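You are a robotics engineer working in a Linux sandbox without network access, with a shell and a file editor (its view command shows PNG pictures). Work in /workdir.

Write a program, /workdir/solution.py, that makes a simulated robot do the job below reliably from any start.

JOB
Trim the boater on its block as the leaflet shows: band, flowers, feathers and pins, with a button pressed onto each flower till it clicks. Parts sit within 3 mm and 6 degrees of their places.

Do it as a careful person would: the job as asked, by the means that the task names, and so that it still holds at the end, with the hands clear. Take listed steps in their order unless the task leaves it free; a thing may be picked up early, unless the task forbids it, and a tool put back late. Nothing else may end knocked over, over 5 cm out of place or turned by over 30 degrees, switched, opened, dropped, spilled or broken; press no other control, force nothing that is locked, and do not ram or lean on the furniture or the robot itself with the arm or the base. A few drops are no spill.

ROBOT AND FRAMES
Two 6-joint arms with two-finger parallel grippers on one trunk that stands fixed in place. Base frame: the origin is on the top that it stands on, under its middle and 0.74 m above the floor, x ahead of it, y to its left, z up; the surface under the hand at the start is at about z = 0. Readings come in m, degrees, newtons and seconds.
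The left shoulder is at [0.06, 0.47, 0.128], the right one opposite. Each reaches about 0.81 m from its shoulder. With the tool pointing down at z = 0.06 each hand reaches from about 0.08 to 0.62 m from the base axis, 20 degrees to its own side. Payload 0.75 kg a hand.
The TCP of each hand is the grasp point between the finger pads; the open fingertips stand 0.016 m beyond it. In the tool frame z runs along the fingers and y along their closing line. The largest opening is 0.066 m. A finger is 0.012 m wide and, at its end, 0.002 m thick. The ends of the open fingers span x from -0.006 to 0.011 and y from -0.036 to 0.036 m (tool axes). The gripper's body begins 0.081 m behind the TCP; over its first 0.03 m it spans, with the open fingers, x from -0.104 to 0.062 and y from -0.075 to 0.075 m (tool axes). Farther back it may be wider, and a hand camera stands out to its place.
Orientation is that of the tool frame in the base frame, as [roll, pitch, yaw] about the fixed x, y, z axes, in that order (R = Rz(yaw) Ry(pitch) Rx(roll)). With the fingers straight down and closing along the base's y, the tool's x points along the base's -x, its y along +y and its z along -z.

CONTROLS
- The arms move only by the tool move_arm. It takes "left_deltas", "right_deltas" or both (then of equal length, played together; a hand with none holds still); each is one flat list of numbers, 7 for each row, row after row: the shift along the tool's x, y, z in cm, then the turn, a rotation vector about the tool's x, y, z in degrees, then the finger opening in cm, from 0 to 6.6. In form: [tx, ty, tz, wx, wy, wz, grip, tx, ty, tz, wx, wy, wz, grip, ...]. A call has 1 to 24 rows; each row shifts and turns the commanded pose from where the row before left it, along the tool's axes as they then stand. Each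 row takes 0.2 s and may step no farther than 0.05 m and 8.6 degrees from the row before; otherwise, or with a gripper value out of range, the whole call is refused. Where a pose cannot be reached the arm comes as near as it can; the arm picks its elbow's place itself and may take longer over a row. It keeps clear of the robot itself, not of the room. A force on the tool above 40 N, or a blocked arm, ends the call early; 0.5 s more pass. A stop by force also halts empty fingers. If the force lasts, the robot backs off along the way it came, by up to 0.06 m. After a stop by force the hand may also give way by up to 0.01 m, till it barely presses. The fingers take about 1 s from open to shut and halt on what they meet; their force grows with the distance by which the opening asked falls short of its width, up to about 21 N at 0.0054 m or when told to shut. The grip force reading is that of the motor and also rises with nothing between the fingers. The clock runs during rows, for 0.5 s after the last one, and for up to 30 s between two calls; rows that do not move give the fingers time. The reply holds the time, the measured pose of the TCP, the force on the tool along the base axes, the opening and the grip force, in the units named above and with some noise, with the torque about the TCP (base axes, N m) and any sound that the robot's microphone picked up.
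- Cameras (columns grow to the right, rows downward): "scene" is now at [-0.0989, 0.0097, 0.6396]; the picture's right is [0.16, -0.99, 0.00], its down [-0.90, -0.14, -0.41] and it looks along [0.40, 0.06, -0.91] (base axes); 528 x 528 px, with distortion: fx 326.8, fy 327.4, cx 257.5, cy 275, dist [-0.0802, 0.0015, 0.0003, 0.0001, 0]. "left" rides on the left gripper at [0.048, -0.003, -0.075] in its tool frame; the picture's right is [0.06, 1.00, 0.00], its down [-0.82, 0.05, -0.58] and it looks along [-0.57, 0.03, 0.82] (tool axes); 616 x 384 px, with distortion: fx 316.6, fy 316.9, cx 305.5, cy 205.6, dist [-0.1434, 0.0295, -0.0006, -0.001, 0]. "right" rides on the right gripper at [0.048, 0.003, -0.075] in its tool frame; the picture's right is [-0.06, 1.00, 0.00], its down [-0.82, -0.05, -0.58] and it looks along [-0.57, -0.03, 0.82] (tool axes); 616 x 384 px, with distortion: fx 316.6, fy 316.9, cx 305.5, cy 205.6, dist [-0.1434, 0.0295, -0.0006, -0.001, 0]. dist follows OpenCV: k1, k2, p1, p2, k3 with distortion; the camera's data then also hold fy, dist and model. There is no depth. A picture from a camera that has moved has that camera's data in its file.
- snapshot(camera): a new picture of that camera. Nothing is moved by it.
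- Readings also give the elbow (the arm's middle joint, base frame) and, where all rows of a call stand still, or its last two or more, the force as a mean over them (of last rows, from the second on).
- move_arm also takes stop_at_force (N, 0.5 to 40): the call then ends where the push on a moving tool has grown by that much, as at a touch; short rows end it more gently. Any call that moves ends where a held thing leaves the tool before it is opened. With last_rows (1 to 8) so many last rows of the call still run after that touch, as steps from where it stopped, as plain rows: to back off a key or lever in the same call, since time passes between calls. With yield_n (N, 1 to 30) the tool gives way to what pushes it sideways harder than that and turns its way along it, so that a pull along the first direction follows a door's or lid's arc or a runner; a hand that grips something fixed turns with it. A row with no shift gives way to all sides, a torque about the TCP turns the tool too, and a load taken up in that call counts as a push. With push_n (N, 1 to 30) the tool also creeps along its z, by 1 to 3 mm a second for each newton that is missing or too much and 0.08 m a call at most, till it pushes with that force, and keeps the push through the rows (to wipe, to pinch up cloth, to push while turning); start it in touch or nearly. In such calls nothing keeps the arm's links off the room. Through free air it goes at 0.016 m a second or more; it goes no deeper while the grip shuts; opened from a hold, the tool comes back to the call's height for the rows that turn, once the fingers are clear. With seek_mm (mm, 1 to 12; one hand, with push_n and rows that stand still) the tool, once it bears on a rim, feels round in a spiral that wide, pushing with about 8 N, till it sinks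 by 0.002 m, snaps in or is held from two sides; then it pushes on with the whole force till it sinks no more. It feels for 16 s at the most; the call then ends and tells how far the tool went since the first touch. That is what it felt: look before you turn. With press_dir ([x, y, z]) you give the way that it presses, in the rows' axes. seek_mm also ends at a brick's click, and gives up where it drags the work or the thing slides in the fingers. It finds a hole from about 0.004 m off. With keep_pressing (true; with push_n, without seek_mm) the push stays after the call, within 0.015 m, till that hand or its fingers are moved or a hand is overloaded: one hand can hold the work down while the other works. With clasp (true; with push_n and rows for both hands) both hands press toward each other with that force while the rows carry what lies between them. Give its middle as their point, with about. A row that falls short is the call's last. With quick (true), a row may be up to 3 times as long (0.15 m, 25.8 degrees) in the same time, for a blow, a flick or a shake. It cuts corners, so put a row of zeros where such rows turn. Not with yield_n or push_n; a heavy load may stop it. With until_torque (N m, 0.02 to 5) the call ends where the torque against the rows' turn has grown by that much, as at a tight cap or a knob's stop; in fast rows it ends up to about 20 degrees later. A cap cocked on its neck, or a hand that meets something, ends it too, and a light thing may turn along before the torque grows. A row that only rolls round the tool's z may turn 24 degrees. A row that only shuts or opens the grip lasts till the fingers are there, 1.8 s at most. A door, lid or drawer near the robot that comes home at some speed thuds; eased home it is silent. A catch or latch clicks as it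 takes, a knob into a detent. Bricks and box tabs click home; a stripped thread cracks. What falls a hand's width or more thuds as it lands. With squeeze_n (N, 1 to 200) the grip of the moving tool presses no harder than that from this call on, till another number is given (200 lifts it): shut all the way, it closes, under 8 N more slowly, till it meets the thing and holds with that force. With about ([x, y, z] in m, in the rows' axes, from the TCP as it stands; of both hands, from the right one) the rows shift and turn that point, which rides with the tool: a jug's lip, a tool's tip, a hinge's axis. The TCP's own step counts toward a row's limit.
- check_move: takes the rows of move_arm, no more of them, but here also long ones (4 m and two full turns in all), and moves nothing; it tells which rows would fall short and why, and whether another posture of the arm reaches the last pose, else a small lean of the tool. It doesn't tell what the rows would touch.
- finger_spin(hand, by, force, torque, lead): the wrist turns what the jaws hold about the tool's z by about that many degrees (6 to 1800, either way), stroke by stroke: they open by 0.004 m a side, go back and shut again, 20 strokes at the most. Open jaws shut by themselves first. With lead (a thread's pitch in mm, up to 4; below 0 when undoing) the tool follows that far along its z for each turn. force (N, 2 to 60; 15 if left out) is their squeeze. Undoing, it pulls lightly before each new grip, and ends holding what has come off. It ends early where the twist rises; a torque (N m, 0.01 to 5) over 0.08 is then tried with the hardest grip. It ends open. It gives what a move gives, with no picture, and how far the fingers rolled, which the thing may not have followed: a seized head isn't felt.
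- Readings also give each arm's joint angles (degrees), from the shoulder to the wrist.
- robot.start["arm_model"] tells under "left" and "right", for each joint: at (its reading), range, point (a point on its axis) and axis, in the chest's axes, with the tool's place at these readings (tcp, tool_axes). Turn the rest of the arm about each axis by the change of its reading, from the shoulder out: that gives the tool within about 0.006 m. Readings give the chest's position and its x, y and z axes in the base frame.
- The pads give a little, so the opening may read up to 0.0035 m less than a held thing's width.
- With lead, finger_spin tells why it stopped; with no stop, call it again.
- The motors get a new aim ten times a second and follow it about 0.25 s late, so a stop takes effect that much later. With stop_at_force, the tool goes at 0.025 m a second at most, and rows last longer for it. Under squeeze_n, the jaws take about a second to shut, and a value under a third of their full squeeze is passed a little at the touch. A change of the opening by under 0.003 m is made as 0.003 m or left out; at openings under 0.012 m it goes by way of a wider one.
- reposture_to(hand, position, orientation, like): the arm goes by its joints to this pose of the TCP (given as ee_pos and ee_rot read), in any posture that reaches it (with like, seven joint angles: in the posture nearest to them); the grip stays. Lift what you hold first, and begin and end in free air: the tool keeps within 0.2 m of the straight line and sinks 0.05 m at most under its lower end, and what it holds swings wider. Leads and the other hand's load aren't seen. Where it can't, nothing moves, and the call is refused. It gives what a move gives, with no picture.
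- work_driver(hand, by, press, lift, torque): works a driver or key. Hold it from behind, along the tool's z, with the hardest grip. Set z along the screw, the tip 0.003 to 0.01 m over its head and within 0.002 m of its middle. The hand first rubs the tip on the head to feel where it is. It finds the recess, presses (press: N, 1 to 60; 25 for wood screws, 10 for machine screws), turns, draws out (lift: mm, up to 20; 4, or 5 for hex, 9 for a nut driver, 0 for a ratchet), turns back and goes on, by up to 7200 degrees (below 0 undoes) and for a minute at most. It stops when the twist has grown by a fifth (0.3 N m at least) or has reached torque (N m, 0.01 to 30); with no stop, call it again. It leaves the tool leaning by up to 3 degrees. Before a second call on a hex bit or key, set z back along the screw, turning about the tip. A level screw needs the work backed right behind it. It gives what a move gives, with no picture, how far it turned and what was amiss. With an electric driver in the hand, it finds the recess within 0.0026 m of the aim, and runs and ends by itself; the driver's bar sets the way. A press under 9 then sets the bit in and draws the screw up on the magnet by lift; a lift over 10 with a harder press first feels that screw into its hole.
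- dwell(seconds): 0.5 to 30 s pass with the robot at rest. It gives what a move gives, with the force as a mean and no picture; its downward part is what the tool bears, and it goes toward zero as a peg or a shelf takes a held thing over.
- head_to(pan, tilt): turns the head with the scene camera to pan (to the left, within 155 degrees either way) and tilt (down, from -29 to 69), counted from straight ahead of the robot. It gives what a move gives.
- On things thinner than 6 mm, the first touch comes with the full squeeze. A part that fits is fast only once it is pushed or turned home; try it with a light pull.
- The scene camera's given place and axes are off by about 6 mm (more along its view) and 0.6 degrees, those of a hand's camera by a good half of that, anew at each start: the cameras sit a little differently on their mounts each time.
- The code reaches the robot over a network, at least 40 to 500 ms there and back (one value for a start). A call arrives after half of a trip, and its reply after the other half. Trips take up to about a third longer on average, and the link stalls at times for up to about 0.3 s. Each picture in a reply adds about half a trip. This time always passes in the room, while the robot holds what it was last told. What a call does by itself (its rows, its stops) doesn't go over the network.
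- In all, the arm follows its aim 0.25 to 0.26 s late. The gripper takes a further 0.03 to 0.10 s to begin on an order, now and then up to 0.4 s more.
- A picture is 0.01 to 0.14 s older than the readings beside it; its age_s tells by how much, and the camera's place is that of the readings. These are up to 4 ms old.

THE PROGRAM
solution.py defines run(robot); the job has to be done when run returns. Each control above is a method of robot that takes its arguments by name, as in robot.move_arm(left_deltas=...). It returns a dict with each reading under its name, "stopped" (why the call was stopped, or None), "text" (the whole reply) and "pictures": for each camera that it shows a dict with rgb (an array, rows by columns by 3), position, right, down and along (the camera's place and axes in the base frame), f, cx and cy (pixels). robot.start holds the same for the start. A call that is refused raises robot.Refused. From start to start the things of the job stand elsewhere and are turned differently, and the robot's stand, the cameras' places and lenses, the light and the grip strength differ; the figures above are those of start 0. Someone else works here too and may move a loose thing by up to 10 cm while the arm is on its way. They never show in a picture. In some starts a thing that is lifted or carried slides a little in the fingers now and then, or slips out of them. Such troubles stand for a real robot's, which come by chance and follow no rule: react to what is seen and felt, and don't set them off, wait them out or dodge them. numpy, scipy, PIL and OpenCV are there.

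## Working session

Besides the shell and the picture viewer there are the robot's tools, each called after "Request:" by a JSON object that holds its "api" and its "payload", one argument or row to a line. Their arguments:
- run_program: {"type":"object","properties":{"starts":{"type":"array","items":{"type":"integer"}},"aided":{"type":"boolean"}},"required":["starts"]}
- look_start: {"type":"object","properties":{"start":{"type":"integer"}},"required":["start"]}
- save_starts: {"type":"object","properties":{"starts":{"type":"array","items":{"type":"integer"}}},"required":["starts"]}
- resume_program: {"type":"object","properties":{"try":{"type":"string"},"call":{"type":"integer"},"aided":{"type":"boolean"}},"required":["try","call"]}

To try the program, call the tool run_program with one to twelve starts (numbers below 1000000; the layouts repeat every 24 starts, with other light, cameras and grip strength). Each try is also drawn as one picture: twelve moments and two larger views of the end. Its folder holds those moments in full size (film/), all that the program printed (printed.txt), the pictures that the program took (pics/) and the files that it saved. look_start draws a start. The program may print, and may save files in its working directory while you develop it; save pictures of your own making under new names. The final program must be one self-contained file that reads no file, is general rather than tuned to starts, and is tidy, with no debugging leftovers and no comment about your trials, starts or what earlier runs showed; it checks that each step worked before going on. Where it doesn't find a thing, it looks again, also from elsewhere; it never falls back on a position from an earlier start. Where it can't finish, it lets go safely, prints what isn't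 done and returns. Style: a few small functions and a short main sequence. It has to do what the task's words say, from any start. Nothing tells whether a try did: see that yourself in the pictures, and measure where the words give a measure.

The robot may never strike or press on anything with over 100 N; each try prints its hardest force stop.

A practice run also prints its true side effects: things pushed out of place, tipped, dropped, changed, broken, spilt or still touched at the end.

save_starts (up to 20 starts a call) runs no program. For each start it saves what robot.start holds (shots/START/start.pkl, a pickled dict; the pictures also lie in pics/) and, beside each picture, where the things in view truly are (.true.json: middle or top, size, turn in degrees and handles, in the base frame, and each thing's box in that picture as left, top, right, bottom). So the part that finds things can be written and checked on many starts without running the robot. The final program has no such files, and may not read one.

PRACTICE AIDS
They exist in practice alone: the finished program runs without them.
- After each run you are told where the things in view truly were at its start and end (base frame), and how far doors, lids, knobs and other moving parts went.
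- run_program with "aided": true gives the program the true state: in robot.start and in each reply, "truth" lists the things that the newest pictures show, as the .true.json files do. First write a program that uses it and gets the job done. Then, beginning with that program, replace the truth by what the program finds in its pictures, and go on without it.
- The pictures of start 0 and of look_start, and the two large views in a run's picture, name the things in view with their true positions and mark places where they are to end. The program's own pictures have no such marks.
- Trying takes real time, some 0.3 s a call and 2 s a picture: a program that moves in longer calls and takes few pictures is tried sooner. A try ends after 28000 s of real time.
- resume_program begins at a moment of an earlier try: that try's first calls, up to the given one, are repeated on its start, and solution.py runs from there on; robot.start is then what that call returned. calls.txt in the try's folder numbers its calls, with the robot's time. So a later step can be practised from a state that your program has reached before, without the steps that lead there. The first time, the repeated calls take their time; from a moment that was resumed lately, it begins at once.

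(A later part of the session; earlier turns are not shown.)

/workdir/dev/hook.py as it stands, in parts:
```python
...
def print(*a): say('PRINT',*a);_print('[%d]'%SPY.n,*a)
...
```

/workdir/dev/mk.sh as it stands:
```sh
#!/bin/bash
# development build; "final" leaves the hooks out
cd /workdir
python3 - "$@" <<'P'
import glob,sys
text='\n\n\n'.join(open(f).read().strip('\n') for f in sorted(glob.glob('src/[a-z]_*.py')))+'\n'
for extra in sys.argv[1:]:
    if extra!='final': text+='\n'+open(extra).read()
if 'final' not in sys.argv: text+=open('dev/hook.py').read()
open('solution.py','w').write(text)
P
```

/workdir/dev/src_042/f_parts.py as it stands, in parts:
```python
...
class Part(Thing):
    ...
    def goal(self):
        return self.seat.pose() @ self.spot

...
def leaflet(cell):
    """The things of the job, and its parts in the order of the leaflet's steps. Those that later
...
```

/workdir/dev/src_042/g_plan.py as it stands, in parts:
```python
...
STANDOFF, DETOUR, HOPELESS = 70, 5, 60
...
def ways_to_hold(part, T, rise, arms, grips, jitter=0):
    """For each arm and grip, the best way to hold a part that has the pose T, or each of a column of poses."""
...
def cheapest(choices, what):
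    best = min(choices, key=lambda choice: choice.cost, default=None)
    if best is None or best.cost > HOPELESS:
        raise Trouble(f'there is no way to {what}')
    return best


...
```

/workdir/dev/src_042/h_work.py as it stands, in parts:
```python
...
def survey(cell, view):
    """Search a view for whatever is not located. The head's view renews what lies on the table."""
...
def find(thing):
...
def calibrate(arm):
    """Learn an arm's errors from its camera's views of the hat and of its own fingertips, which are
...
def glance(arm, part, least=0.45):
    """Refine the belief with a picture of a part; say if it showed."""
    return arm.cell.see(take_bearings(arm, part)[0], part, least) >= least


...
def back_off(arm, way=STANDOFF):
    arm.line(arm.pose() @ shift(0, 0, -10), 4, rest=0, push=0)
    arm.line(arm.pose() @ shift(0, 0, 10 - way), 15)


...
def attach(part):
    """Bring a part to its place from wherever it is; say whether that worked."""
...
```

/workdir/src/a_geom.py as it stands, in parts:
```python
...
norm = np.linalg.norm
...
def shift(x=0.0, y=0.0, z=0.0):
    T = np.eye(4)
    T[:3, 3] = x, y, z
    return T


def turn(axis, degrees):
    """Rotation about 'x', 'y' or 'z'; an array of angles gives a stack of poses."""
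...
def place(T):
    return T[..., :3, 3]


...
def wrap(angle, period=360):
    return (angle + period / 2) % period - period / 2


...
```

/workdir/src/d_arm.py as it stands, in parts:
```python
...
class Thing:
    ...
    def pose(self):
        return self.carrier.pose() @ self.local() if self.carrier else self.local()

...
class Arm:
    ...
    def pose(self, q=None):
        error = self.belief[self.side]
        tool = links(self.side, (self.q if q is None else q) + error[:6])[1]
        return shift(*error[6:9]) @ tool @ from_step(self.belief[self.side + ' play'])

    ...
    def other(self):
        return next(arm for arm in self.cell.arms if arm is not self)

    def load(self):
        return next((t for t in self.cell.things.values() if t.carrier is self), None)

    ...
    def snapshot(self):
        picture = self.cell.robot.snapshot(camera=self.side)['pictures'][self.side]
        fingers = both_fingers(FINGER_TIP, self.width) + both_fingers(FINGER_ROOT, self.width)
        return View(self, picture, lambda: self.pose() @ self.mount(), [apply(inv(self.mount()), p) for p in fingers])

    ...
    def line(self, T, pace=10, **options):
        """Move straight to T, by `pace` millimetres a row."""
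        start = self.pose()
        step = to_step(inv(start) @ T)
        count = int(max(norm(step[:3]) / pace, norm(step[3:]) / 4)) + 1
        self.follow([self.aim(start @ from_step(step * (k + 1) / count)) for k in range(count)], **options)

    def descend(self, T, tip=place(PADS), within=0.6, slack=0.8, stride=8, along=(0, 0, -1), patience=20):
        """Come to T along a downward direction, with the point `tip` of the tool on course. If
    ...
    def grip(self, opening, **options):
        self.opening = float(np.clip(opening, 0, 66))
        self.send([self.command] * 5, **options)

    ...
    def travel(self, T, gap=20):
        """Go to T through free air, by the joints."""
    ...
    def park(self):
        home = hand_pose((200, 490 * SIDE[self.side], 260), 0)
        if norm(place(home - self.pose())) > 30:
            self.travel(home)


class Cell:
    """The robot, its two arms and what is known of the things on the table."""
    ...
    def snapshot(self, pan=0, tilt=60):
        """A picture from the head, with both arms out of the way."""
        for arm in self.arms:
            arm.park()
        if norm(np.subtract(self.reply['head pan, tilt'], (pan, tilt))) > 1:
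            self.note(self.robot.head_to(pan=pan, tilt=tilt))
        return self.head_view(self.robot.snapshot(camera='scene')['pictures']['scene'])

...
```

```bash
cd /workdir && cat > dev/j3.py <<'P'
def run(robot):
    cell=Cell(robot);arm=min(cell.arms,key=lambda a:a.pose()[2,3]);R=np.random.default_rng(SEED)
    robot.snapshot(camera=arm.side)
    def state():
        t=[t for t in cell.reply['truth'] if COLOUR+' felt' in t['name']][0]
        return np.r_[np.multiply(t['centre'],1e3),t['yaw'],t['tilt']]
    arm.opening=0;arm.grip(0);up=arm.pose();s0=state();low=shift(0,0,31-s0[2]-.3)@up
    arm.grip(40);arm.grip(43);arm.grip(50);out={};c=state()
    for k in range(N):
        style=STYLES[k%len(STYLES)];sq,lift,how=style
        for _ in range(2): arm.line(shift(*c[:2]-s0[:2])@low,3)
        arm.grip(0,squeeze_n=sq);w0=arm.width;a=state();p0=place(arm.pose())
        arm.line(shift(*R.normal(0,LAT,2),lift)@arm.pose(),3,push=0);w1=arm.width;b=state();p1=place(arm.pose())
        if how=='ease':
            while arm.width<44: arm.grip(arm.width+3.1)
        if how=='soft': arm.grip(0,squeeze_n=1)
        arm.grip(min(54,w1+12));c0=c;c=state();p2=place(arm.pose())
        big=abs(c[2]-31)>1.5 or norm(c[:2]-b[:2])>4
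        spin=abs(wrap(a[3]-c0[3])),abs(wrap(b[3]-a[3])),abs(wrap(c[3]-b[3]))
        out.setdefault(style,[]).append('%.0f/%.0f'%(w1,b[2]-31)+('(%.0f,%.0f,%.0f t%.0f d%.1f)'%(*spin,b[4],norm((p2-p1)[:2])) if max(spin)>4 else '')+(' JOLT %s %s %s'%(a,b,c) if big else ''))
        if big: break
    for s,o in out.items(): print(s,*o)
SEED=1;COLOUR='blue';N=90;LAT=.7;STYLES=[(3,8,''),(3,8,'ease'),(3,8,'soft')]
P
dev/mk.sh final dev/j3.py
```

```text
(no output)
```

Request:
{"api": "resume_program", "payload": {
  "try": "042_start307",
  "call": 273,
  "aided": true
}}

```text
start 307: the program crashed; ended at 902 s after 149 calls; force stops 0; side effects: ht flower3 is still touched; picture: runs/046_start307/film.png
truly, at the start (base frame, m): navy hat band middle [0.275, 0.395, 0.013], turned -70.0 degrees; green feather middle [0.433, 0.386, 0.07], turned -90.0 degrees; pearl hat pin middle [0.431, 0.286, 0.038], turned -90.0 degrees; purple feather middle [0.433, 0.336, 0.07], turned -90.0 degrees; pearl hat pin middle [0.431, 0.236, 0.038], turned -90.0 degrees; red felt flower middle [0.045, -0.115, 0.006], turned 106.0 degrees; yellow felt flower middle [0.429, -0.132, 0.006], turned -88.0 degrees; pink felt flower middle [0.102, -0.251, 0.006], turned 29.0 degrees; blue felt flower middle [0.282, -0.175, 0.006], turned -7.0 degrees; gilt press button middle [0.193, 0.015, 0.007], turned -53.0 degrees; gilt press button middle [0.39, -0.234, 0.007], turned -68.0 degrees; gilt press button middle [0.336, -0.29, 0.007], turned -115.0 degrees; gilt press button middle [0.433, -0.284, 0.007], turned 1.0 degrees; plain boater middle [0.342, 0.02, 0.055], turned -90.0 degrees; feather holder middle [0.431, 0.311, 0.014], turned -90.0 degrees; leaflet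 middle [0.589, -0.16, 0.133], turned -90.0 degrees
truly, at the end (base frame, m): navy hat band middle [0.341, 0.014, 0.038], turned -90.0 degrees; green feather middle [0.433, 0.386, 0.07], turned -90.0 degrees; pearl hat pin middle [0.431, 0.286, 0.038], turned -90.0 degrees; purple feather middle [0.433, 0.336, 0.07], turned -90.0 degrees; pearl hat pin middle [0.431, 0.236, 0.038], turned -90.0 degrees; red felt flower middle [0.281, 0.108, 0.031], turned 117.0 degrees; yellow felt flower middle [0.245, 0.054, 0.031], turned -26.0 degrees; pink felt flower middle [0.245, -0.015, 0.031], turned 91.0 degrees; blue felt flower middle [0.281, -0.07, 0.031], turned 31.0 degrees; gilt press button middle [0.193, 0.015, 0.007], turned -53.0 degrees; gilt press button middle [0.39, -0.234, 0.007], turned -68.0 degrees; gilt press button middle [0.336, -0.29, 0.007], turned -115.0 degrees; gilt press button middle [0.433, -0.284, 0.007], turned 1.0 degrees; plain boater middle [0.342, 0.019, 0.055], turned -90.0 degrees; leaflet middle [0.589, -0.16, 0.133], turned -90.0 degrees; short brim piece middle [0.34, -0.39, 0.012], turned 90.0 degrees
Traceback (most recent call last):
  File "solution.py", line 1960, in run
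    arm.line(shift(*R.normal(0,LAT,2),lift)@arm.pose(),3,push=0);w1=arm.width;b=state();p1=place(arm.pose())
    ~~~~~~~~^^^^^^^^^^^^^^^^^^^^^^^^^^^^^^^^^^^^^^^^^^^^^^^^^^^^
  File "solution.py", line 653, in line
    self.follow([self.aim(start @ from_step(step * (k + 1) / count)) for k in range(count)], **options)
    ~~~~~~~~~~~^^^^^^^^^^^^^^^^^^^^^^^^^^^^^^^^^^^^^^^^^^^^^^^^^^^^^^^^^^^^^^^^^^^^^^^^^^^^^^^^^^^^^^^^
  File "solution.py", line 644, in follow
    raise Trouble(f'the {self.side} arm was stopped: {stop}')
<run_path>.Trouble: the right arm was stopped: stopped in row 5 (right hand): the held thing left the tool; the commanded pose is now the measured one
```

```bash
cd /workdir && cat > dev/j3.py <<'P'
def run(robot):
    cell=Cell(robot);arm=min(cell.arms,key=lambda a:a.pose()[2,3]);R=np.random.default_rng(SEED)
    seen=robot.snapshot(camera='scene');NAMES=('boater','band','red felt','yellow felt','pink felt','blue felt');last={};tag=['']
    def state(key=COLOUR+' felt',reply=None):
        t=[t for t in (reply or cell.reply)['truth'] if key in t['name']]
        return np.r_[np.multiply(t[0]['centre'],1e3),t[0]['yaw'],t[0]['tilt']] if t else None
    note=cell.note;events=[]
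    def noted(reply):
        note(reply);txt=[]
        for k in NAMES:
            s=state(k)
            if s is None: continue
            if k in last:
                d=s-last[k];d[3]=wrap(d[3])
                if abs(d[3])>(4 if 'felt' in k else 1.5) or norm(d[:2])>2.3: txt.append('%s %d,%d,%d y%d'%(k[:3],*d[:4]))
            last[k]=s
        if txt: events.append(tag[0]+' '+'; '.join(txt))
    cell.note=noted
    arm.opening=0;arm.grip(0);up=arm.pose();s0=state();low=shift(0,0,31-s0[2]-.3)@up;print(list(last))
    arm.grip(40);arm.grip(43);arm.grip(50);c=state();count={}
    def do(name,f,*a,**k):
        tag[0]='%d %s %s w%.0f z%.0f t%.0f:'%(n,style,name,arm.width,state()[2]-31,state()[4])
        try: f(*a,**k)
        except Trouble: events.append(tag[0]+' stop')
    for n in range(N):
        style=STYLES[n%len(STYLES)];sq,lift,how=style;count[style]=count.get(style,0)+1
        for _ in range(2): do('down',arm.line,shift(*c[:2]-s0[:2])@low,3)
        do('shut',arm.grip,0,squeeze_n=sq)
        do('lift',arm.line,shift(*R.normal(0,LAT,2),lift)@arm.pose(),3,push=0);b=state()
        if how=='ease':
            while arm.width<44: do('ease',arm.grip,arm.width+3.1)
        if how=='soft': do('soft',arm.grip,0,squeeze_n=1)
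        do('open',arm.grip,min(54,arm.width+12));c=state()
        if abs(c[2]-31)>1.5 or norm(c[:2]-b[:2])>4: print('JOLT',b,c);break
    print(count);print('\n'.join(events[:45]))
SEED=1;COLOUR='blue';N=90;LAT=.7;STYLES=[(3,8,''),(3,8,'ease'),(3,8,'soft')]
P
dev/mk.sh final dev/j3.py
```

```text
(no output)
```

Request:
{"api": "resume_program", "payload": {
  "try": "042_start307",
  "call": 273,
  "aided": true
}}

```text
start 307: the program ran to its end; ended at 909 s after 149 calls; force stops 1, the hardest at 40 N; side effects: none; picture: runs/047_start307/film.png
truly, at the start (base frame, m): navy hat band middle [0.275, 0.395, 0.013], turned -70.0 degrees; green feather middle [0.433, 0.386, 0.07], turned -90.0 degrees; pearl hat pin middle [0.431, 0.286, 0.038], turned -90.0 degrees; purple feather middle [0.433, 0.336, 0.07], turned -90.0 degrees; pearl hat pin middle [0.431, 0.236, 0.038], turned -90.0 degrees; red felt flower middle [0.045, -0.115, 0.006], turned 106.0 degrees; yellow felt flower middle [0.429, -0.132, 0.006], turned -88.0 degrees; pink felt flower middle [0.102, -0.251, 0.006], turned 29.0 degrees; blue felt flower middle [0.282, -0.175, 0.006], turned -7.0 degrees; gilt press button middle [0.193, 0.015, 0.007], turned -53.0 degrees; gilt press button middle [0.39, -0.234, 0.007], turned -68.0 degrees; gilt press button middle [0.336, -0.29, 0.007], turned -115.0 degrees; gilt press button middle [0.433, -0.284, 0.007], turned 1.0 degrees; plain boater middle [0.342, 0.02, 0.055], turned -90.0 degrees; feather holder middle [0.431, 0.311, 0.014], turned -90.0 degrees; leaflet middle [0.589, -0.16, 0.133], turned -90.0 degrees
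truly, at the end (base frame, m): navy hat band middle [0.341, 0.016, 0.042], turned -89.0 degrees; green feather middle [0.433, 0.386, 0.07], turned -90.0 degrees; pearl hat pin middle [0.431, 0.286, 0.038], turned -90.0 degrees; purple feather middle [0.433, 0.336, 0.07], turned -90.0 degrees; pearl hat pin middle [0.431, 0.236, 0.038], turned -90.0 degrees; red felt flower middle [0.261, 0.199, 0.02], turned -151.0 degrees; yellow felt flower middle [0.245, 0.053, 0.036], turned -20.0 degrees; pink felt flower middle [0.246, -0.016, 0.038], turned 91.0 degrees; blue felt flower middle [0.29, -0.073, 0.028], turned 29.0 degrees; gilt press button middle [0.193, 0.015, 0.007], turned -53.0 degrees; gilt press button middle [0.39, -0.234, 0.007], turned -68.0 degrees; gilt press button middle [0.336, -0.29, 0.007], turned -115.0 degrees; gilt press button middle [0.433, -0.284, 0.007], turned 1.0 degrees; plain boater middle [0.342, 0.02, 0.059], turned -90.0 degrees; leaflet middle [0.589, -0.16, 0.133], turned -90.0 degrees; short brim piece middle [0.34, -0.39, 0.012], turned 90.0 degrees
['boater', 'band', 'red felt', 'yellow felt', 'pink felt', 'blue felt']
JOLT [282. -70.  34.  30.   0.] [290. -73.  28.  29.   2.]
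{(3, 8, ''): 8, (3, 8, 'ease'): 8, (3, 8, 'soft'): 8}
1 (3, 8, 'ease') ease w39 z7 t0: red -3,-1,0 y1; blu -2,-1,-7 y14
4 (3, 8, 'ease') ease w40 z4 t0: blu 0,0,-4 y-15
11 (3, 8, 'soft') open w40 z7 t0: blu -1,0,-7 y-5
12 (3, 8, '') open w39 z6 t0: red 6,0,7 y-74
14 (3, 8, 'soft') soft w38 z7 t0: red -1,1,-8 y13
23 (3, 8, 'soft') open w39 z4 t0: red 20,51,17 y123; yel 0,0,5 y6; blu 8,-3,-7 y-1
```

```bash
cd /workdir && cat > dev/j4.py <<'P'

def run(robot):
    import pickle
    R=np.random.default_rng(int(robot.start['pictures']['scene']['rgb'].sum()%100000))
    cell = Cell(robot);parts = leaflet(cell);find(cell['hat'])
    for arm in cell.arms[::-1]: calibrate(arm)
    survey(cell, cell.snapshot())
    for p in parts[:5]:
        if not attach(p): return print('FAILED',p.name)
    NAMES=('boater','band','red felt','yellow felt','pink felt','blue felt');DATA=[]
    def state():
        out=np.full((6,5),np.nan)
        for k,key in enumerate(NAMES):
            for t in cell.reply['truth']:
                if key in t['name']: out[k]=np.r_[np.multiply(t['centre'],1e3),t['yaw'],t['tilt']]
        return out
    def do(name,f,*a,**k):
        try: f(*a,**k);stop=False
        except Trouble: stop=True
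        row['steps'].append(dict(name=name,state=state(),w=arm.width,pose=arm.pose(),F=cell.reply[arm.side+'_wrist_force'],g=cell.reply[arm.side+'_grip_force'],stop=stop))
    try:
      for idx in R.permutation(4):
        part=parts[1+idx];k=2+idx
        ways=ways_to_hold(part, part.goal(), 1, cell.arms, part.kind.rights)
        _, arm, grip, tool = cheapest(ways,'x')
        arm.other().park();arm.opening=54;arm.travel(part.goal()@tool@shift(0,0,-STANDOFF));glance(arm,part)
        arm.line(part.goal()@tool@shift(0,0,-24));glance(arm,part);low=part.goal()@tool
        arm.descend(low,within=.6,along=low[:3,2]);robot.snapshot(camera='scene');arm.grip(54);s0=state()
        if np.isnan(s0[k,0]): back_off(arm);continue
        for n in range(N):
            row=dict(k=k,side=arm.side,steps=[],lift=R.choice(LIFTS),sq=R.choice(SQS),lat=R.choice(LATS),ang=R.uniform(0,360),how=R.choice(HOWS));DATA.append(row)
            here=shift(*(state()-s0)[k,:2]*.7)@low
            do('down',arm.descend,here,within=.7,slack=.6)
            do('shut',arm.grip,0,squeeze_n=float(row['sq']))
            if arm.width<25: break
            do('lift',arm.line,shift(*place(turn('z',row['ang'])@shift(row['lat']))[:2],row['lift'])@arm.pose(),3,push=0)
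            if row['how']=='ease':
                for _ in range(3):
                    if arm.width<44: do('ease',arm.grip,arm.width+3.1)
            do('open',arm.grip,min(54,arm.width+12));c=state()
            if abs(c[k,2]-31)>1.5 or norm((c-s0)[k,:2])>6.5: break
        back_off(arm);c=state()
        if not (abs(c[2:,2]-31)<1.5).all() and not np.isnan(c[2:,2]).any(): print('ended by a jolt');break
    except Trouble as t: print(t)
    pickle.dump(DATA,open('data.pk','wb'));print(len(DATA),'cycles')
N=25;LIFTS=(1,3,6,9,13);SQS=(1.5,3,5);LATS=(0,0,1.5);HOWS=('one','ease')
P
dev/mk.sh final dev/j4.py
```

```text
(no output)
```

Request:
{"api": "run_program", "payload": {
  "starts": [300,301,302,303,304,305,306,307],
  "aided": true
}}

```text
start 300: the program ran to its end; ended at 442 s after 259 calls; force stops 1, the hardest at 71 N; side effects: none; picture: runs/048_start300/film.png
truly, at the start (base frame, m): navy hat band middle [0.197, 0.283, 0.013], turned -104.0 degrees; green feather middle [0.413, 0.322, 0.07], turned -90.0 degrees; pearl hat pin middle [0.412, 0.222, 0.038], turned -90.0 degrees; purple feather middle [0.413, 0.272, 0.07], turned -90.0 degrees; pearl hat pin middle [0.412, 0.172, 0.038], turned -90.0 degrees; red felt flower middle [0.412, -0.287, 0.006], turned -137.0 degrees; yellow felt flower middle [0.244, -0.305, 0.006], turned 81.0 degrees; pink felt flower middle [0.147, -0.174, 0.006], turned -128.0 degrees; blue felt flower middle [0.155, -0.04, 0.006], turned -116.0 degrees; gilt press button middle [0.18, -0.109, 0.007], turned 19.0 degrees; gilt press button middle [0.536, -0.446, 0.007], turned -4.0 degrees; gilt press button middle [0.187, -0.426, 0.007], turned -79.0 degrees; gilt press button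 middle [0.342, -0.207, 0.007], turned 164.0 degrees; plain boater middle [0.342, -0.03, 0.055], turned -90.0 degrees; feather holder middle [0.412, 0.247, 0.014], turned -90.0 degrees; leaflet middle [0.595, -0.188, 0.133], turned -93.0 degrees
truly, at the end (base frame, m): navy hat band middle [0.336, -0.038, 0.046], turned -91.0 degrees; green feather middle [0.413, 0.322, 0.07], turned -90.0 degrees; pearl hat pin middle [0.412, 0.222, 0.038], turned -90.0 degrees; purple feather middle [0.413, 0.272, 0.07], turned -90.0 degrees; pearl hat pin middle [0.412, 0.172, 0.038], turned -90.0 degrees; red felt flower middle [0.284, 0.06, 0.034], turned 89.0 degrees; yellow felt flower middle [0.247, 0.006, 0.036], turned 114.0 degrees; pink felt flower middle [0.245, -0.063, 0.039], turned -72.0 degrees; blue felt flower middle [0.277, -0.122, 0.028], turned 151.0 degrees; gilt press button middle [0.18, -0.109, 0.007], turned 19.0 degrees; gilt press button middle [0.536, -0.446, 0.007], turned -4.0 degrees; gilt press button middle [0.187, -0.426, 0.007], turned -79.0 degrees; gilt press button middle [0.342, -0.207, 0.007], turned 164.0 degrees; plain boater middle [0.343, -0.029, 0.061], turned -91.0 degrees; feather holder middle [0.412, 0.247, 0.014], turned -90.0 degrees; long brim piece middle [0.34, -0.52, 0.012], turned 0.0 degrees
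ended by a jolt
2 cycles

start 301: the program ran to its end; ended at 1674 s after 961 calls; force stops 1, the hardest at 43 N; side effects: none; picture: runs/048_start301/film.png
truly, at the start (base frame, m): navy hat band middle [0.127, 0.245, 0.013], turned -68.0 degrees; green feather middle [0.356, 0.308, 0.07], turned -86.0 degrees; pearl hat pin middle [0.362, 0.208, 0.038], turned -86.0 degrees; purple feather middle [0.36, 0.258, 0.07], turned -86.0 degrees; pearl hat pin middle [0.366, 0.158, 0.038], turned -86.0 degrees; red felt flower middle [0.124, -0.158, 0.006], turned -173.0 degrees; yellow felt flower middle [0.234, -0.344, 0.006], turned -90.0 degrees; pink felt flower middle [0.188, -0.242, 0.006], turned 76.0 degrees; blue felt flower middle [0.052, -0.208, 0.006], turned 177.0 degrees; gilt press button middle [0.448, -0.001, 0.007], turned 110.0 degrees; gilt press button middle [0.392, -0.255, 0.007], turned -157.0 degrees; gilt press button middle [0.143, -0.36, 0.007], turned -22.0 degrees; gilt press button middle [0.296, -0.373, 0.007], turned -1.0 degrees; plain boater middle [0.292, -0.03, 0.055], turned -90.0 degrees; leaflet middle [0.553, -0.252, 0.133], turned -89.0 degrees; feather holder middle [0.36, 0.233, 0.014], turned -86.0 degrees
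truly, at the end (base frame, m): navy hat band middle [0.292, -0.034, 0.038], turned -92.0 degrees; green feather middle [0.356, 0.308, 0.07], turned -86.0 degrees; pearl hat pin middle [0.362, 0.208, 0.038], turned -86.0 degrees; purple feather middle [0.36, 0.258, 0.07], turned -86.0 degrees; red felt flower middle [0.228, 0.058, 0.031], turned 80.0 degrees; yellow felt flower middle [0.195, 0.003, 0.031], turned 31.0 degrees; pink felt flower middle [0.196, -0.066, 0.031], turned 131.0 degrees; blue felt flower middle [0.233, -0.12, 0.031], turned 163.0 degrees; gilt press button middle [0.448, -0.001, 0.007], turned 110.0 degrees; gilt press button middle [0.392, -0.255, 0.007], turned -157.0 degrees; gilt press button middle [0.143, -0.36, 0.007], turned -22.0 degrees; gilt press button middle [0.296, -0.373, 0.007], turned -1.0 degrees; plain boater middle [0.292, -0.03, 0.055], turned -89.0 degrees; feather holder middle [0.36, 0.233, 0.014], turned -86.0 degrees; leaflet middle [0.526, 0.26, 0.133], turned 90.0 degrees; leaflet middle [0.553, -0.252, 0.133], turned -89.0 degrees
100 cycles

start 302: the program ran to its end; ended at 1349 s after 796 calls; force stops 1, the hardest at 40 N; side effects: none; picture: runs/048_start302/film.png
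truly, at the start (base frame, m): navy hat band middle [0.206, 0.282, 0.013], turned -21.0 degrees; green feather middle [0.38, 0.431, 0.07], turned -72.0 degrees; pearl hat pin middle [0.409, 0.335, 0.038], turned -72.0 degrees; purple feather middle [0.395, 0.383, 0.07], turned -72.0 degrees; pearl hat pin middle [0.425, 0.288, 0.038], turned -72.0 degrees; red felt flower middle [0.156, -0.123, 0.006], turned 66.0 degrees; yellow felt flower middle [0.196, -0.299, 0.006], turned 30.0 degrees; pink felt flower middle [0.309, -0.203, 0.006], turned 117.0 degrees; blue felt flower middle [0.307, -0.313, 0.006], turned 110.0 degrees; gilt press button middle [0.393, -0.152, 0.007], turned 35.0 degrees; gilt press button middle [0.384, -0.25, 0.007], turned 62.0 degrees; gilt press button middle [0.226, -0.196, 0.007], turned -20.0 degrees; gilt press button middle [0.401, -0.205, 0.007], turned -169.0 degrees; plain boater middle [0.342, 0.02, 0.055], turned -90.0 degrees; leaflet middle [0.59, -0.183, 0.133], turned -91.0 degrees; short brim piece middle [0.34, -0.39, 0.012], turned 90.0 degrees
truly, at the end (base frame, m): navy hat band middle [0.342, 0.015, 0.038], turned -91.0 degrees; green feather middle [0.38, 0.431, 0.07], turned -72.0 degrees; pearl hat pin middle [0.409, 0.335, 0.038], turned -72.0 degrees; purple feather middle [0.395, 0.383, 0.07], turned -72.0 degrees; pearl hat pin middle [0.425, 0.288, 0.038], turned -72.0 degrees; red felt flower middle [0.278, 0.105, 0.031], turned -175.0 degrees; yellow felt flower middle [0.245, 0.05, 0.031], turned -167.0 degrees; pink felt flower middle [0.248, -0.019, 0.031], turned -142.0 degrees; blue felt flower middle [0.285, -0.072, 0.031], turned -163.0 degrees; gilt press button middle [0.393, -0.152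, 0.007], turned 35.0 degrees; gilt press button middle [0.384, -0.25, 0.007], turned 62.0 degrees; gilt press button middle [0.226, -0.196, 0.007], turned -20.0 degrees; gilt press button middle [0.401, -0.205, 0.007], turned -169.0 degrees; plain boater middle [0.342, 0.019, 0.055], turned -88.0 degrees; long brim piece middle [0.34, -0.47, 0.012], turned 0.0 degrees; short brim piece middle [0.34, -0.55, 0.012], turned 90.0 degrees
69 cycles

start 303: the program ran to its end; ended at 1288 s after 703 calls; force stops 2, the hardest at 43 N; side effects: none; picture: runs/048_start303/film.png
truly, at the start (base frame, m): navy hat band middle [0.138, 0.273, 0.013], turned -167.0 degrees; green feather middle [0.424, 0.365, 0.07], turned -89.0 degrees; pearl hat pin middle [0.424, 0.265, 0.038], turned -89.0 degrees; purple feather middle [0.425, 0.315, 0.07], turned -89.0 degrees; pearl hat pin middle [0.425, 0.215, 0.038], turned -89.0 degrees; red felt flower middle [0.346, -0.28, 0.006], turned -20.0 degrees; yellow felt flower middle [0.386, -0.155, 0.006], turned -178.0 degrees; pink felt flower middle [0.189, 0.12, 0.006], turned 53.0 degrees; blue felt flower middle [0.09, -0.089, 0.006], turned 14.0 degrees; gilt press button middle [0.327, -0.188, 0.007], turned -102.0 degrees; gilt press button middle [0.181, -0.073, 0.007], turned -16.0 degrees; gilt press button middle [0.278, -0.284, 0.007], turned 3.0 degrees; gilt press button middle [0.421, -0.27, 0.007], turned 8.0 degrees; plain boater middle [0.342, 0.02, 0.055], turned -90.0 degrees; feather holder middle [0.424, 0.29, 0.014], turned -89.0 degrees; leaflet middle [0.593, -0.191, 0.133], turned -92.0 degrees
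truly, at the end (base frame, m): navy hat band middle [0.342, 0.017, 0.038], turned -90.0 degrees; red felt flower middle [0.284, 0.111, 0.031], turned 72.0 degrees; yellow felt flower middle [0.248, 0.059, 0.031], turned -70.0 degrees; pink felt flower middle [0.245, -0.01, 0.031], turned 43.0 degrees; blue felt flower middle [0.278, -0.066, 0.031], turned 134.0 degrees; gilt press button middle [0.327, -0.188, 0.007], turned -102.0 degrees; gilt press button middle [0.181, -0.073, 0.007], turned -16.0 degrees; gilt press button middle [0.278, -0.284, 0.007], turned 3.0 degrees; gilt press button middle [0.421, -0.27, 0.007], turned 8.0 degrees; plain boater middle [0.342, 0.02, 0.055], turned -92.0 degrees; long brim piece middle [0.34, -0.47, 0.012], turned 0.0 degrees; short brim piece middle [0.34, -0.55, 0.012], turned 90.0 degrees; short brim piece middle [0.34, -0.39, 0.012], turned 90.0 degrees; feather holder middle [0.424, 0.29, 0.014], turned -89.0 degrees; long brim piece middle [0.34, -0.63, 0.012], turned 0.0 degrees; leaflet middle [0.593, -0.191, 0.133], turned -92.0 degrees
57 cycles

start 304: the program ran to its end; ended at 1613 s after 828 calls; force stops 0; side effects: none; picture: runs/048_start304/film.png
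truly, at the start (base frame, m): navy hat band middle [0.191, 0.291, 0.013], turned 30.0 degrees; green feather middle [0.421, 0.385, 0.07], turned -90.0 degrees; pearl hat pin middle [0.42, 0.285, 0.038], turned -90.0 degrees; purple feather middle [0.421, 0.335, 0.07], turned -90.0 degrees; pearl hat pin middle [0.42, 0.235, 0.038], turned -90.0 degrees; red felt flower middle [0.192, -0.011, 0.006], turned -152.0 degrees; yellow felt flower middle [0.094, -0.294, 0.006], turned 39.0 degrees; pink felt flower middle [0.182, -0.224, 0.006], turned 63.0 degrees; blue felt flower middle [0.422, -0.291, 0.006], turned -64.0 degrees; gilt press button middle [0.432, 0.145, 0.007], turned 86.0 degrees; gilt press button middle [0.407, -0.211, 0.007], turned 167.0 degrees; gilt press button middle [0.332, -0.134, 0.007], turned 40.0 degrees; gilt press button middle [0.239, -0.167, 0.007], turned -165.0 degrees; plain boater middle [0.342, 0.02, 0.055], turned -90.0 degrees; feather holder middle [0.42, 0.31, 0.014], turned -90.0 degrees; leaflet middle [0.588, -0.153, 0.133], turned -90.0 degrees
truly, at the end (base frame, m): navy hat band middle [0.342, 0.016, 0.038], turned -95.0 degrees; green feather middle [0.421, 0.385, 0.07], turned -90.0 degrees; pearl hat pin middle [0.42, 0.285, 0.038], turned -90.0 degrees; purple feather middle [0.421, 0.335, 0.07], turned -90.0 degrees; pearl hat pin middle [0.42, 0.235, 0.038], turned -90.0 degrees; red felt flower middle [0.284, 0.111, 0.031], turned -35.0 degrees; yellow felt flower middle [0.247, 0.057, 0.031], turned 4.0 degrees; pink felt flower middle [0.245, -0.012, 0.031], turned 132.0 degrees; blue felt flower middle [0.278, -0.066, 0.031], turned -33.0 degrees; gilt press button middle [0.432, 0.145, 0.007],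 turned 86.0 degrees; gilt press button middle [0.407, -0.211, 0.007], turned 167.0 degrees; gilt press button middle [0.332, -0.134, 0.007], turned 40.0 degrees; gilt press button middle [0.239, -0.167, 0.007], turned -165.0 degrees; plain boater middle [0.342, 0.02, 0.055], turned -92.0 degrees; leaflet middle [0.588, -0.153, 0.133], turned -90.0 degrees; short brim piece middle [0.34, -0.39, 0.012], turned 90.0 degrees
79 cycles

start 305: the program ran to its end; ended at 1326 s after 762 calls; force stops 0; side effects: none; picture: runs/048_start305/film.png
truly, at the start (base frame, m): navy hat band middle [0.173, 0.271, 0.013], turned -8.0 degrees; green feather middle [0.416, 0.368, 0.07], turned -84.0 degrees; pearl hat pin middle [0.426, 0.269, 0.038], turned -84.0 degrees; purple feather middle [0.421, 0.319, 0.07], turned -84.0 degrees; pearl hat pin middle [0.431, 0.219, 0.038], turned -84.0 degrees; red felt flower middle [0.444, -0.107, 0.006], turned -85.0 degrees; yellow felt flower middle [0.376, -0.308, 0.006], turned -78.0 degrees; pink felt flower middle [0.355, -0.222, 0.006], turned -28.0 degrees; blue felt flower middle [0.191, -0.043, 0.006], turned 157.0 degrees; gilt press button middle [0.458, -0.34, 0.007], turned 95.0 degrees; gilt press button middle [0.266, -0.313, 0.007], turned -59.0 degrees; gilt press button middle [0.288, -0.229, 0.007], turned -166.0 degrees; gilt press button middle [0.215, -0.1, 0.007], turned 175.0 degrees; plain boater middle [0.342, 0.02, 0.055], turned -90.0 degrees; feather holder middle [0.423, 0.294, 0.014], turned -84.0 degrees; leaflet middle [0.591, -0.161, 0.133], turned -89.0 degrees
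truly, at the end (base frame, m): navy hat band middle [0.342, 0.016, 0.038], turned -86.0 degrees; green feather middle [0.416, 0.368, 0.07], turned -84.0 degrees; pearl hat pin middle [0.426, 0.269, 0.038], turned -84.0 degrees; purple feather middle [0.421, 0.319, 0.07], turned -84.0 degrees; pearl hat pin middle [0.431, 0.219, 0.038], turned -84.0 degrees; red felt flower middle [0.278, 0.106, 0.031], turned -101.0 degrees; yellow felt flower middle [0.245, 0.05, 0.031], turned 47.0 degrees; pink felt flower middle [0.248, -0.019, 0.031], turned -77.0 degrees; blue felt flower middle [0.285, -0.071, 0.031], turned 143.0 degrees; gilt press button middle [0.266, -0.313, 0.007], turned -59.0 degrees; gilt press button middle [0.288, -0.229, 0.007], turned -166.0 degrees; gilt press button middle [0.215, -0.1, 0.007], turned 175.0 degrees; plain boater middle [0.342, 0.019, 0.055], turned -88.0 degrees; feather holder middle [0.423, 0.294, 0.014], turned -84.0 degrees; leaflet middle [0.591, -0.161, 0.133], turned -89.0 degrees; short brim piece middle [0.34, -0.39, 0.012], turned 90.0 degrees
66 cycles

start 306: the program ran to its end; ended at 1271 s after 685 calls; force stops 1, the hardest at 96 N; side effects: none; picture: runs/048_start306/film.png
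truly, at the start (base frame, m): navy hat band middle [0.247, 0.316, 0.013], turned 76.0 degrees; green feather middle [0.432, 0.385, 0.07], turned -90.0 degrees; pearl hat pin middle [0.43, 0.285, 0.038], turned -90.0 degrees; purple feather middle [0.432, 0.335, 0.07], turned -90.0 degrees; pearl hat pin middle [0.43, 0.235, 0.038], turned -90.0 degrees; red felt flower middle [0.256, -0.173, 0.006], turned -156.0 degrees; yellow felt flower middle [0.343, -0.306, 0.006], turned -102.0 degrees; pink felt flower middle [0.125, 0.005, 0.006], turned -105.0 degrees; blue felt flower middle [0.24, -0.268, 0.006], turned -50.0 degrees; gilt press button middle [0.339, -0.237, 0.007], turned -164.0 degrees; gilt press button middle [0.435, -0.15, 0.007], turned -95.0 degrees; gilt press button middle [0.403, -0.307, 0.007], turned -8.0 degrees; gilt press button middle [0.066, -0.133, 0.007], turned 92.0 degrees; plain boater middle [0.342, 0.02, 0.055], turned -90.0 degrees; feather holder middle [0.43, 0.31, 0.014], turned -90.0 degrees; leaflet middle [0.594, -0.143, 0.133], turned -89.0 degrees
truly, at the end (base frame, m): navy hat band middle [0.342, 0.015, 0.044], turned -92.0 degrees; green feather middle [0.432, 0.385, 0.07], turned -90.0 degrees; pearl hat pin middle [0.43, 0.285, 0.038], turned -90.0 degrees; purple feather middle [0.432, 0.335, 0.07], turned -90.0 degrees; pearl hat pin middle [0.43, 0.235, 0.038], turned -90.0 degrees; red felt flower middle [0.279, 0.11, 0.029], turned -3.0 degrees; yellow felt flower middle [0.248, 0.058, 0.037], turned 11.0 degrees; pink felt flower middle [0.244, -0.01, 0.035], turned 17.0 degrees; blue felt flower middle [0.278, -0.067, 0.033], turned -52.0 degrees; gilt press button middle [0.339, -0.237, 0.007],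 turned -164.0 degrees; gilt press button middle [0.403, -0.307, 0.007], turned -8.0 degrees; gilt press button middle [0.066, -0.133, 0.007], turned 92.0 degrees; plain boater middle [0.342, 0.019, 0.061], turned -92.0 degrees; leaflet middle [0.594, -0.143, 0.133], turned -89.0 degrees; short brim piece middle [0.34, -0.39, 0.012], turned 90.0 degrees; feather holder middle [0.43, 0.31, 0.014], turned -90.0 degrees
ended by a jolt
59 cycles

start 307: the program ran to its end; ended at 649 s after 312 calls; force stops 0; side effects: none; picture: runs/048_start307/film.png
truly, at the start (base frame, m): navy hat band middle [0.275, 0.395, 0.013], turned -70.0 degrees; green feather middle [0.433, 0.386, 0.07], turned -90.0 degrees; pearl hat pin middle [0.431, 0.286, 0.038], turned -90.0 degrees; purple feather middle [0.433, 0.336, 0.07], turned -90.0 degrees; pearl hat pin middle [0.431, 0.236, 0.038], turned -90.0 degrees; red felt flower middle [0.045, -0.115, 0.006], turned 106.0 degrees; yellow felt flower middle [0.429, -0.132, 0.006], turned -88.0 degrees; pink felt flower middle [0.102, -0.251, 0.006], turned 29.0 degrees; blue felt flower middle [0.282, -0.175, 0.006], turned -7.0 degrees; gilt press button middle [0.193, 0.015, 0.007], turned -53.0 degrees; gilt press button middle [0.39, -0.234, 0.007], turned -68.0 degrees; gilt press button middle [0.336, -0.29, 0.007], turned -115.0 degrees; gilt press button middle [0.433, -0.284, 0.007], turned 1.0 degrees; plain boater middle [0.342, 0.02, 0.055], turned -90.0 degrees; feather holder middle [0.431, 0.311, 0.014], turned -90.0 degrees; leaflet middle [0.589, -0.16, 0.133], turned -90.0 degrees
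truly, at the end (base frame, m): navy hat band middle [0.343, 0.016, 0.043], turned -91.0 degrees; green feather middle [0.433, 0.386, 0.07], turned -90.0 degrees; pearl hat pin middle [0.431, 0.286, 0.038], turned -90.0 degrees; purple feather middle [0.433, 0.336, 0.07], turned -90.0 degrees; pearl hat pin middle [0.431, 0.236, 0.038], turned -90.0 degrees; red felt flower middle [0.27, 0.097, 0.038], turned -159.0 degrees; pink felt flower middle [0.246, -0.014, 0.038], turned 60.0 degrees; blue felt flower middle [0.281, -0.068, 0.035], turned 31.0 degrees; gilt press button middle [0.193, 0.015, 0.007], turned -53.0 degrees; gilt press button middle [0.39, -0.234, 0.007], turned -68.0 degrees; gilt press button middle [0.336, -0.29, 0.007], turned -115.0 degrees; gilt press button middle [0.433, -0.284, 0.007], turned 1.0 degrees; plain boater middle [0.342, 0.019, 0.06], turned -90.0 degrees; leaflet middle [0.589, -0.16, 0.133], turned -90.0 degrees; short brim piece middle [0.34, -0.39, 0.012], turned 90.0 degrees; feather holder middle [0.431, 0.311, 0.014], turned -90.0 degrees
ended by a jolt
2 cycles
```

```bash
cd /workdir && cat > dev/p3.py <<'P'
import pickle,glob,sys,numpy as np,warnings
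warnings.simplefilter('ignore')
wrap=lambda a:(a+180)%360-180
rows=[]
for run in sorted(sum([glob.glob('/workdir/runs/%s_*'%a) for a in sys.argv[1].split(',')],[])):
    try: D=pickle.load(open(run+'/data.pk','rb'))
    except: continue
    for i,r in enumerate(D):
        S=r['steps'];k=r['k'];r['run']=run[-3:];r['i']=i
        if len(S)<4: continue
        ev=[]
        for a,b in zip(S,S[1:]):
            d=b['state']-a['state'];d[:,3]=wrap(d[:,3]);o=[j for j in range(2,6) if j!=k]
            own=abs(d[k,3]);oth=np.nanmax(np.r_[0,abs(d[o,3])]);hat=np.nanmax(np.r_[0,abs(d[0,2]),abs(d[o,2])])
            ev.append((b['name'],own,oth,hat,b['stop']))
        r['ev']=ev;L=S[2];r['z']=L['state'][k,2]-31;r['t']=L['state'][k,4];r['w']=L['w'];r['back']=np.linalg.norm((S[-1]['pose']-L['pose'])[:2,3])
        r['jolt']=[e for e in ev if e[1]>12 or e[2]>3.5 or e[3]>1.5 or e[4]];rows.append(r)
print(len(rows),sum(bool(r['jolt']) for r in rows))
def table(name,f):
    v=[f(r) for r in rows];print(name,*['%s: %d/%d'%(u,sum(bool(r['jolt']) for r,x in zip(rows,v) if x==u),v.count(u)) for u in sorted(set(v))],sep=' | ')
for key in ('run','k','side','lift','sq','lat','how'): table(key,lambda r:r[key])
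table('z',lambda r:r['z']);table('w',lambda r:int(r['w']));table('t',lambda r:min(r['t'],6));table('back',lambda r:min(int(r['back']*2)/2,2))
if len(sys.argv)>2:
  for r in rows:
    if r['jolt']: print(r['run'],r['i'],'k',r['k'],'sq',r['sq'],'lat',r['lat'],r['how'],'z %d t %d w %.1f back %.1f'%(r['z'],r['t'],r['w'],r['back']),*['%s(%d,%d,%d%s)'%(*e[:4],' stop'*e[4]) for e in r['jolt']])
P
python3 dev/p3.py 048 v
```

```text
434 23
run | 300: 1/2 | 301: 3/100 | 302: 3/69 | 303: 5/57 | 304: 5/79 | 305: 1/66 | 306: 4/59 | 307: 1/2
k | 2: 13/103 | 3: 3/107 | 4: 2/109 | 5: 5/115
side | left: 15/168 | right: 8/266
lift | 1: 3/95 | 3: 8/92 | 6: 4/70 | 9: 4/81 | 13: 4/96
sq | 1.5: 6/147 | 3.0: 10/135 | 5.0: 7/152
lat | 0.0: 12/281 | 1.5: 11/153
how | ease: 11/203 | one: 12/231
z | -1.0: 0/1 | 0.0: 6/128 | 1.0: 2/42 | 2.0: 2/27 | 3.0: 1/19 | 4.0: 1/31 | 5.0: 3/34 | 6.0: 3/24 | 7.0: 1/22 | 8.0: 1/15 | 9.0: 0/20 | 10.0: 0/26 | 11.0: 1/23 | 12.0: 0/13 | 13.0: 1/7 | 14.0: 1/2
w | 26: 0/2 | 33: 1/1 | 35: 1/3 | 36: 1/5 | 37: 4/59 | 38: 6/122 | 39: 2/83 | 40: 4/53 | 41: 1/60 | 42: 3/33 | 43: 0/7 | 44: 0/6
t | 0.0: 12/348 | 1.0: 8/68 | 2.0: 1/10 | 3.0: 0/1 | 4.0: 0/3 | 5.0: 1/2 | 6.0: 1/2
back | 0.0: 9/178 | 0.5: 5/105 | 1.0: 3/76 | 1.5: 1/42 | 2: 5/33
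300 1 k 2 sq 5.0 lat 0.0 one z 0 t 0 w 38.2 back 18.1 open(121,26,10)
301 39 k 4 sq 5.0 lat 0.0 one z 5 t 1 w 37.5 back 5.3 lift(23,15,0 stop)
301 63 k 3 sq 3.0 lat 0.0 one z 5 t 5 w 42.7 back 0.1 shut(3,5,0)
301 77 k 2 sq 3.0 lat 0.0 ease z 8 t 1 w 40.5 back 1.1 shut(13,13,0)
302 0 k 5 sq 1.5 lat 1.5 ease z 6 t 1 w 41.3 back 1.1 lift(1,0,4) ease(1,0,4)
302 53 k 2 sq 1.5 lat 0.0 one z 11 t 1 w 40.8 back 1.5 lift(1,6,0)
302 60 k 2 sq 1.5 lat 1.5 one z 14 t 1 w 38.9 back 0.3 shut(0,9,0)
303 36 k 2 sq 3.0 lat 0.0 one z 6 t 1 w 37.7 back 0.2 shut(6,21,0)
303 44 k 2 sq 5.0 lat 0.0 ease z 2 t 0 w 38.9 back 0.7 lift(0,8,0)
303 45 k 2 sq 3.0 lat 1.5 ease z 0 t 0 w 38.3 back 3.3 ease(6,10,0)
303 50 k 2 sq 3.0 lat 1.5 ease z 1 t 0 w 37.1 back 0.9 shut(0,14,0)
303 54 k 2 sq 3.0 lat 0.0 ease z 4 t 1 w 35.1 back 0.1 shut(0,80,2) lift(0,0,1 stop) ease(0,1,2)
304 29 k 2 sq 5.0 lat 0.0 ease z 0 t 0 w 38.4 back 0.7 ease(1,13,0)
304 34 k 2 sq 5.0 lat 1.5 one z 7 t 1 w 38.2 back 0.4 shut(0,12,0)
304 40 k 2 sq 5.0 lat 1.5 one z 0 t 0 w 39.3 back 3.7 shut(1,1,2) open(1,0,2)
304 43 k 2 sq 1.5 lat 1.5 ease z 1 t 0 w 37.6 back 0.8 shut(1,0,2)
304 51 k 3 sq 3.0 lat 0.0 one z 0 t 0 w 42.4 back 0.1 open(92,3,0)
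305 3 k 3 sq 5.0 lat 1.5 ease z 3 t 0 w 39.8 back 0.1 lift(0,1,2) ease(0,0,2)
306 34 k 4 sq 3.0 lat 1.5 ease z 0 t 0 w 36.8 back 3.0 ease(7,4,1)
306 53 k 5 sq 3.0 lat 1.5 one z 5 t 0 w 40.3 back 0.0 shut(1,124,0)
306 57 k 5 sq 1.5 lat 0.0 one z 6 t 0 w 40.6 back 0.2 shut(1,26,0)
306 58 k 5 sq 3.0 lat 1.5 one z 2 t 2 w 33.3 back 1.6 lift(24,143,6 stop)
307 1 k 5 sq 1.5 lat 0.0 ease z 13 t 7 w 42.0 back 0.8 lift(2,31,135) ease(1,5,131)
```

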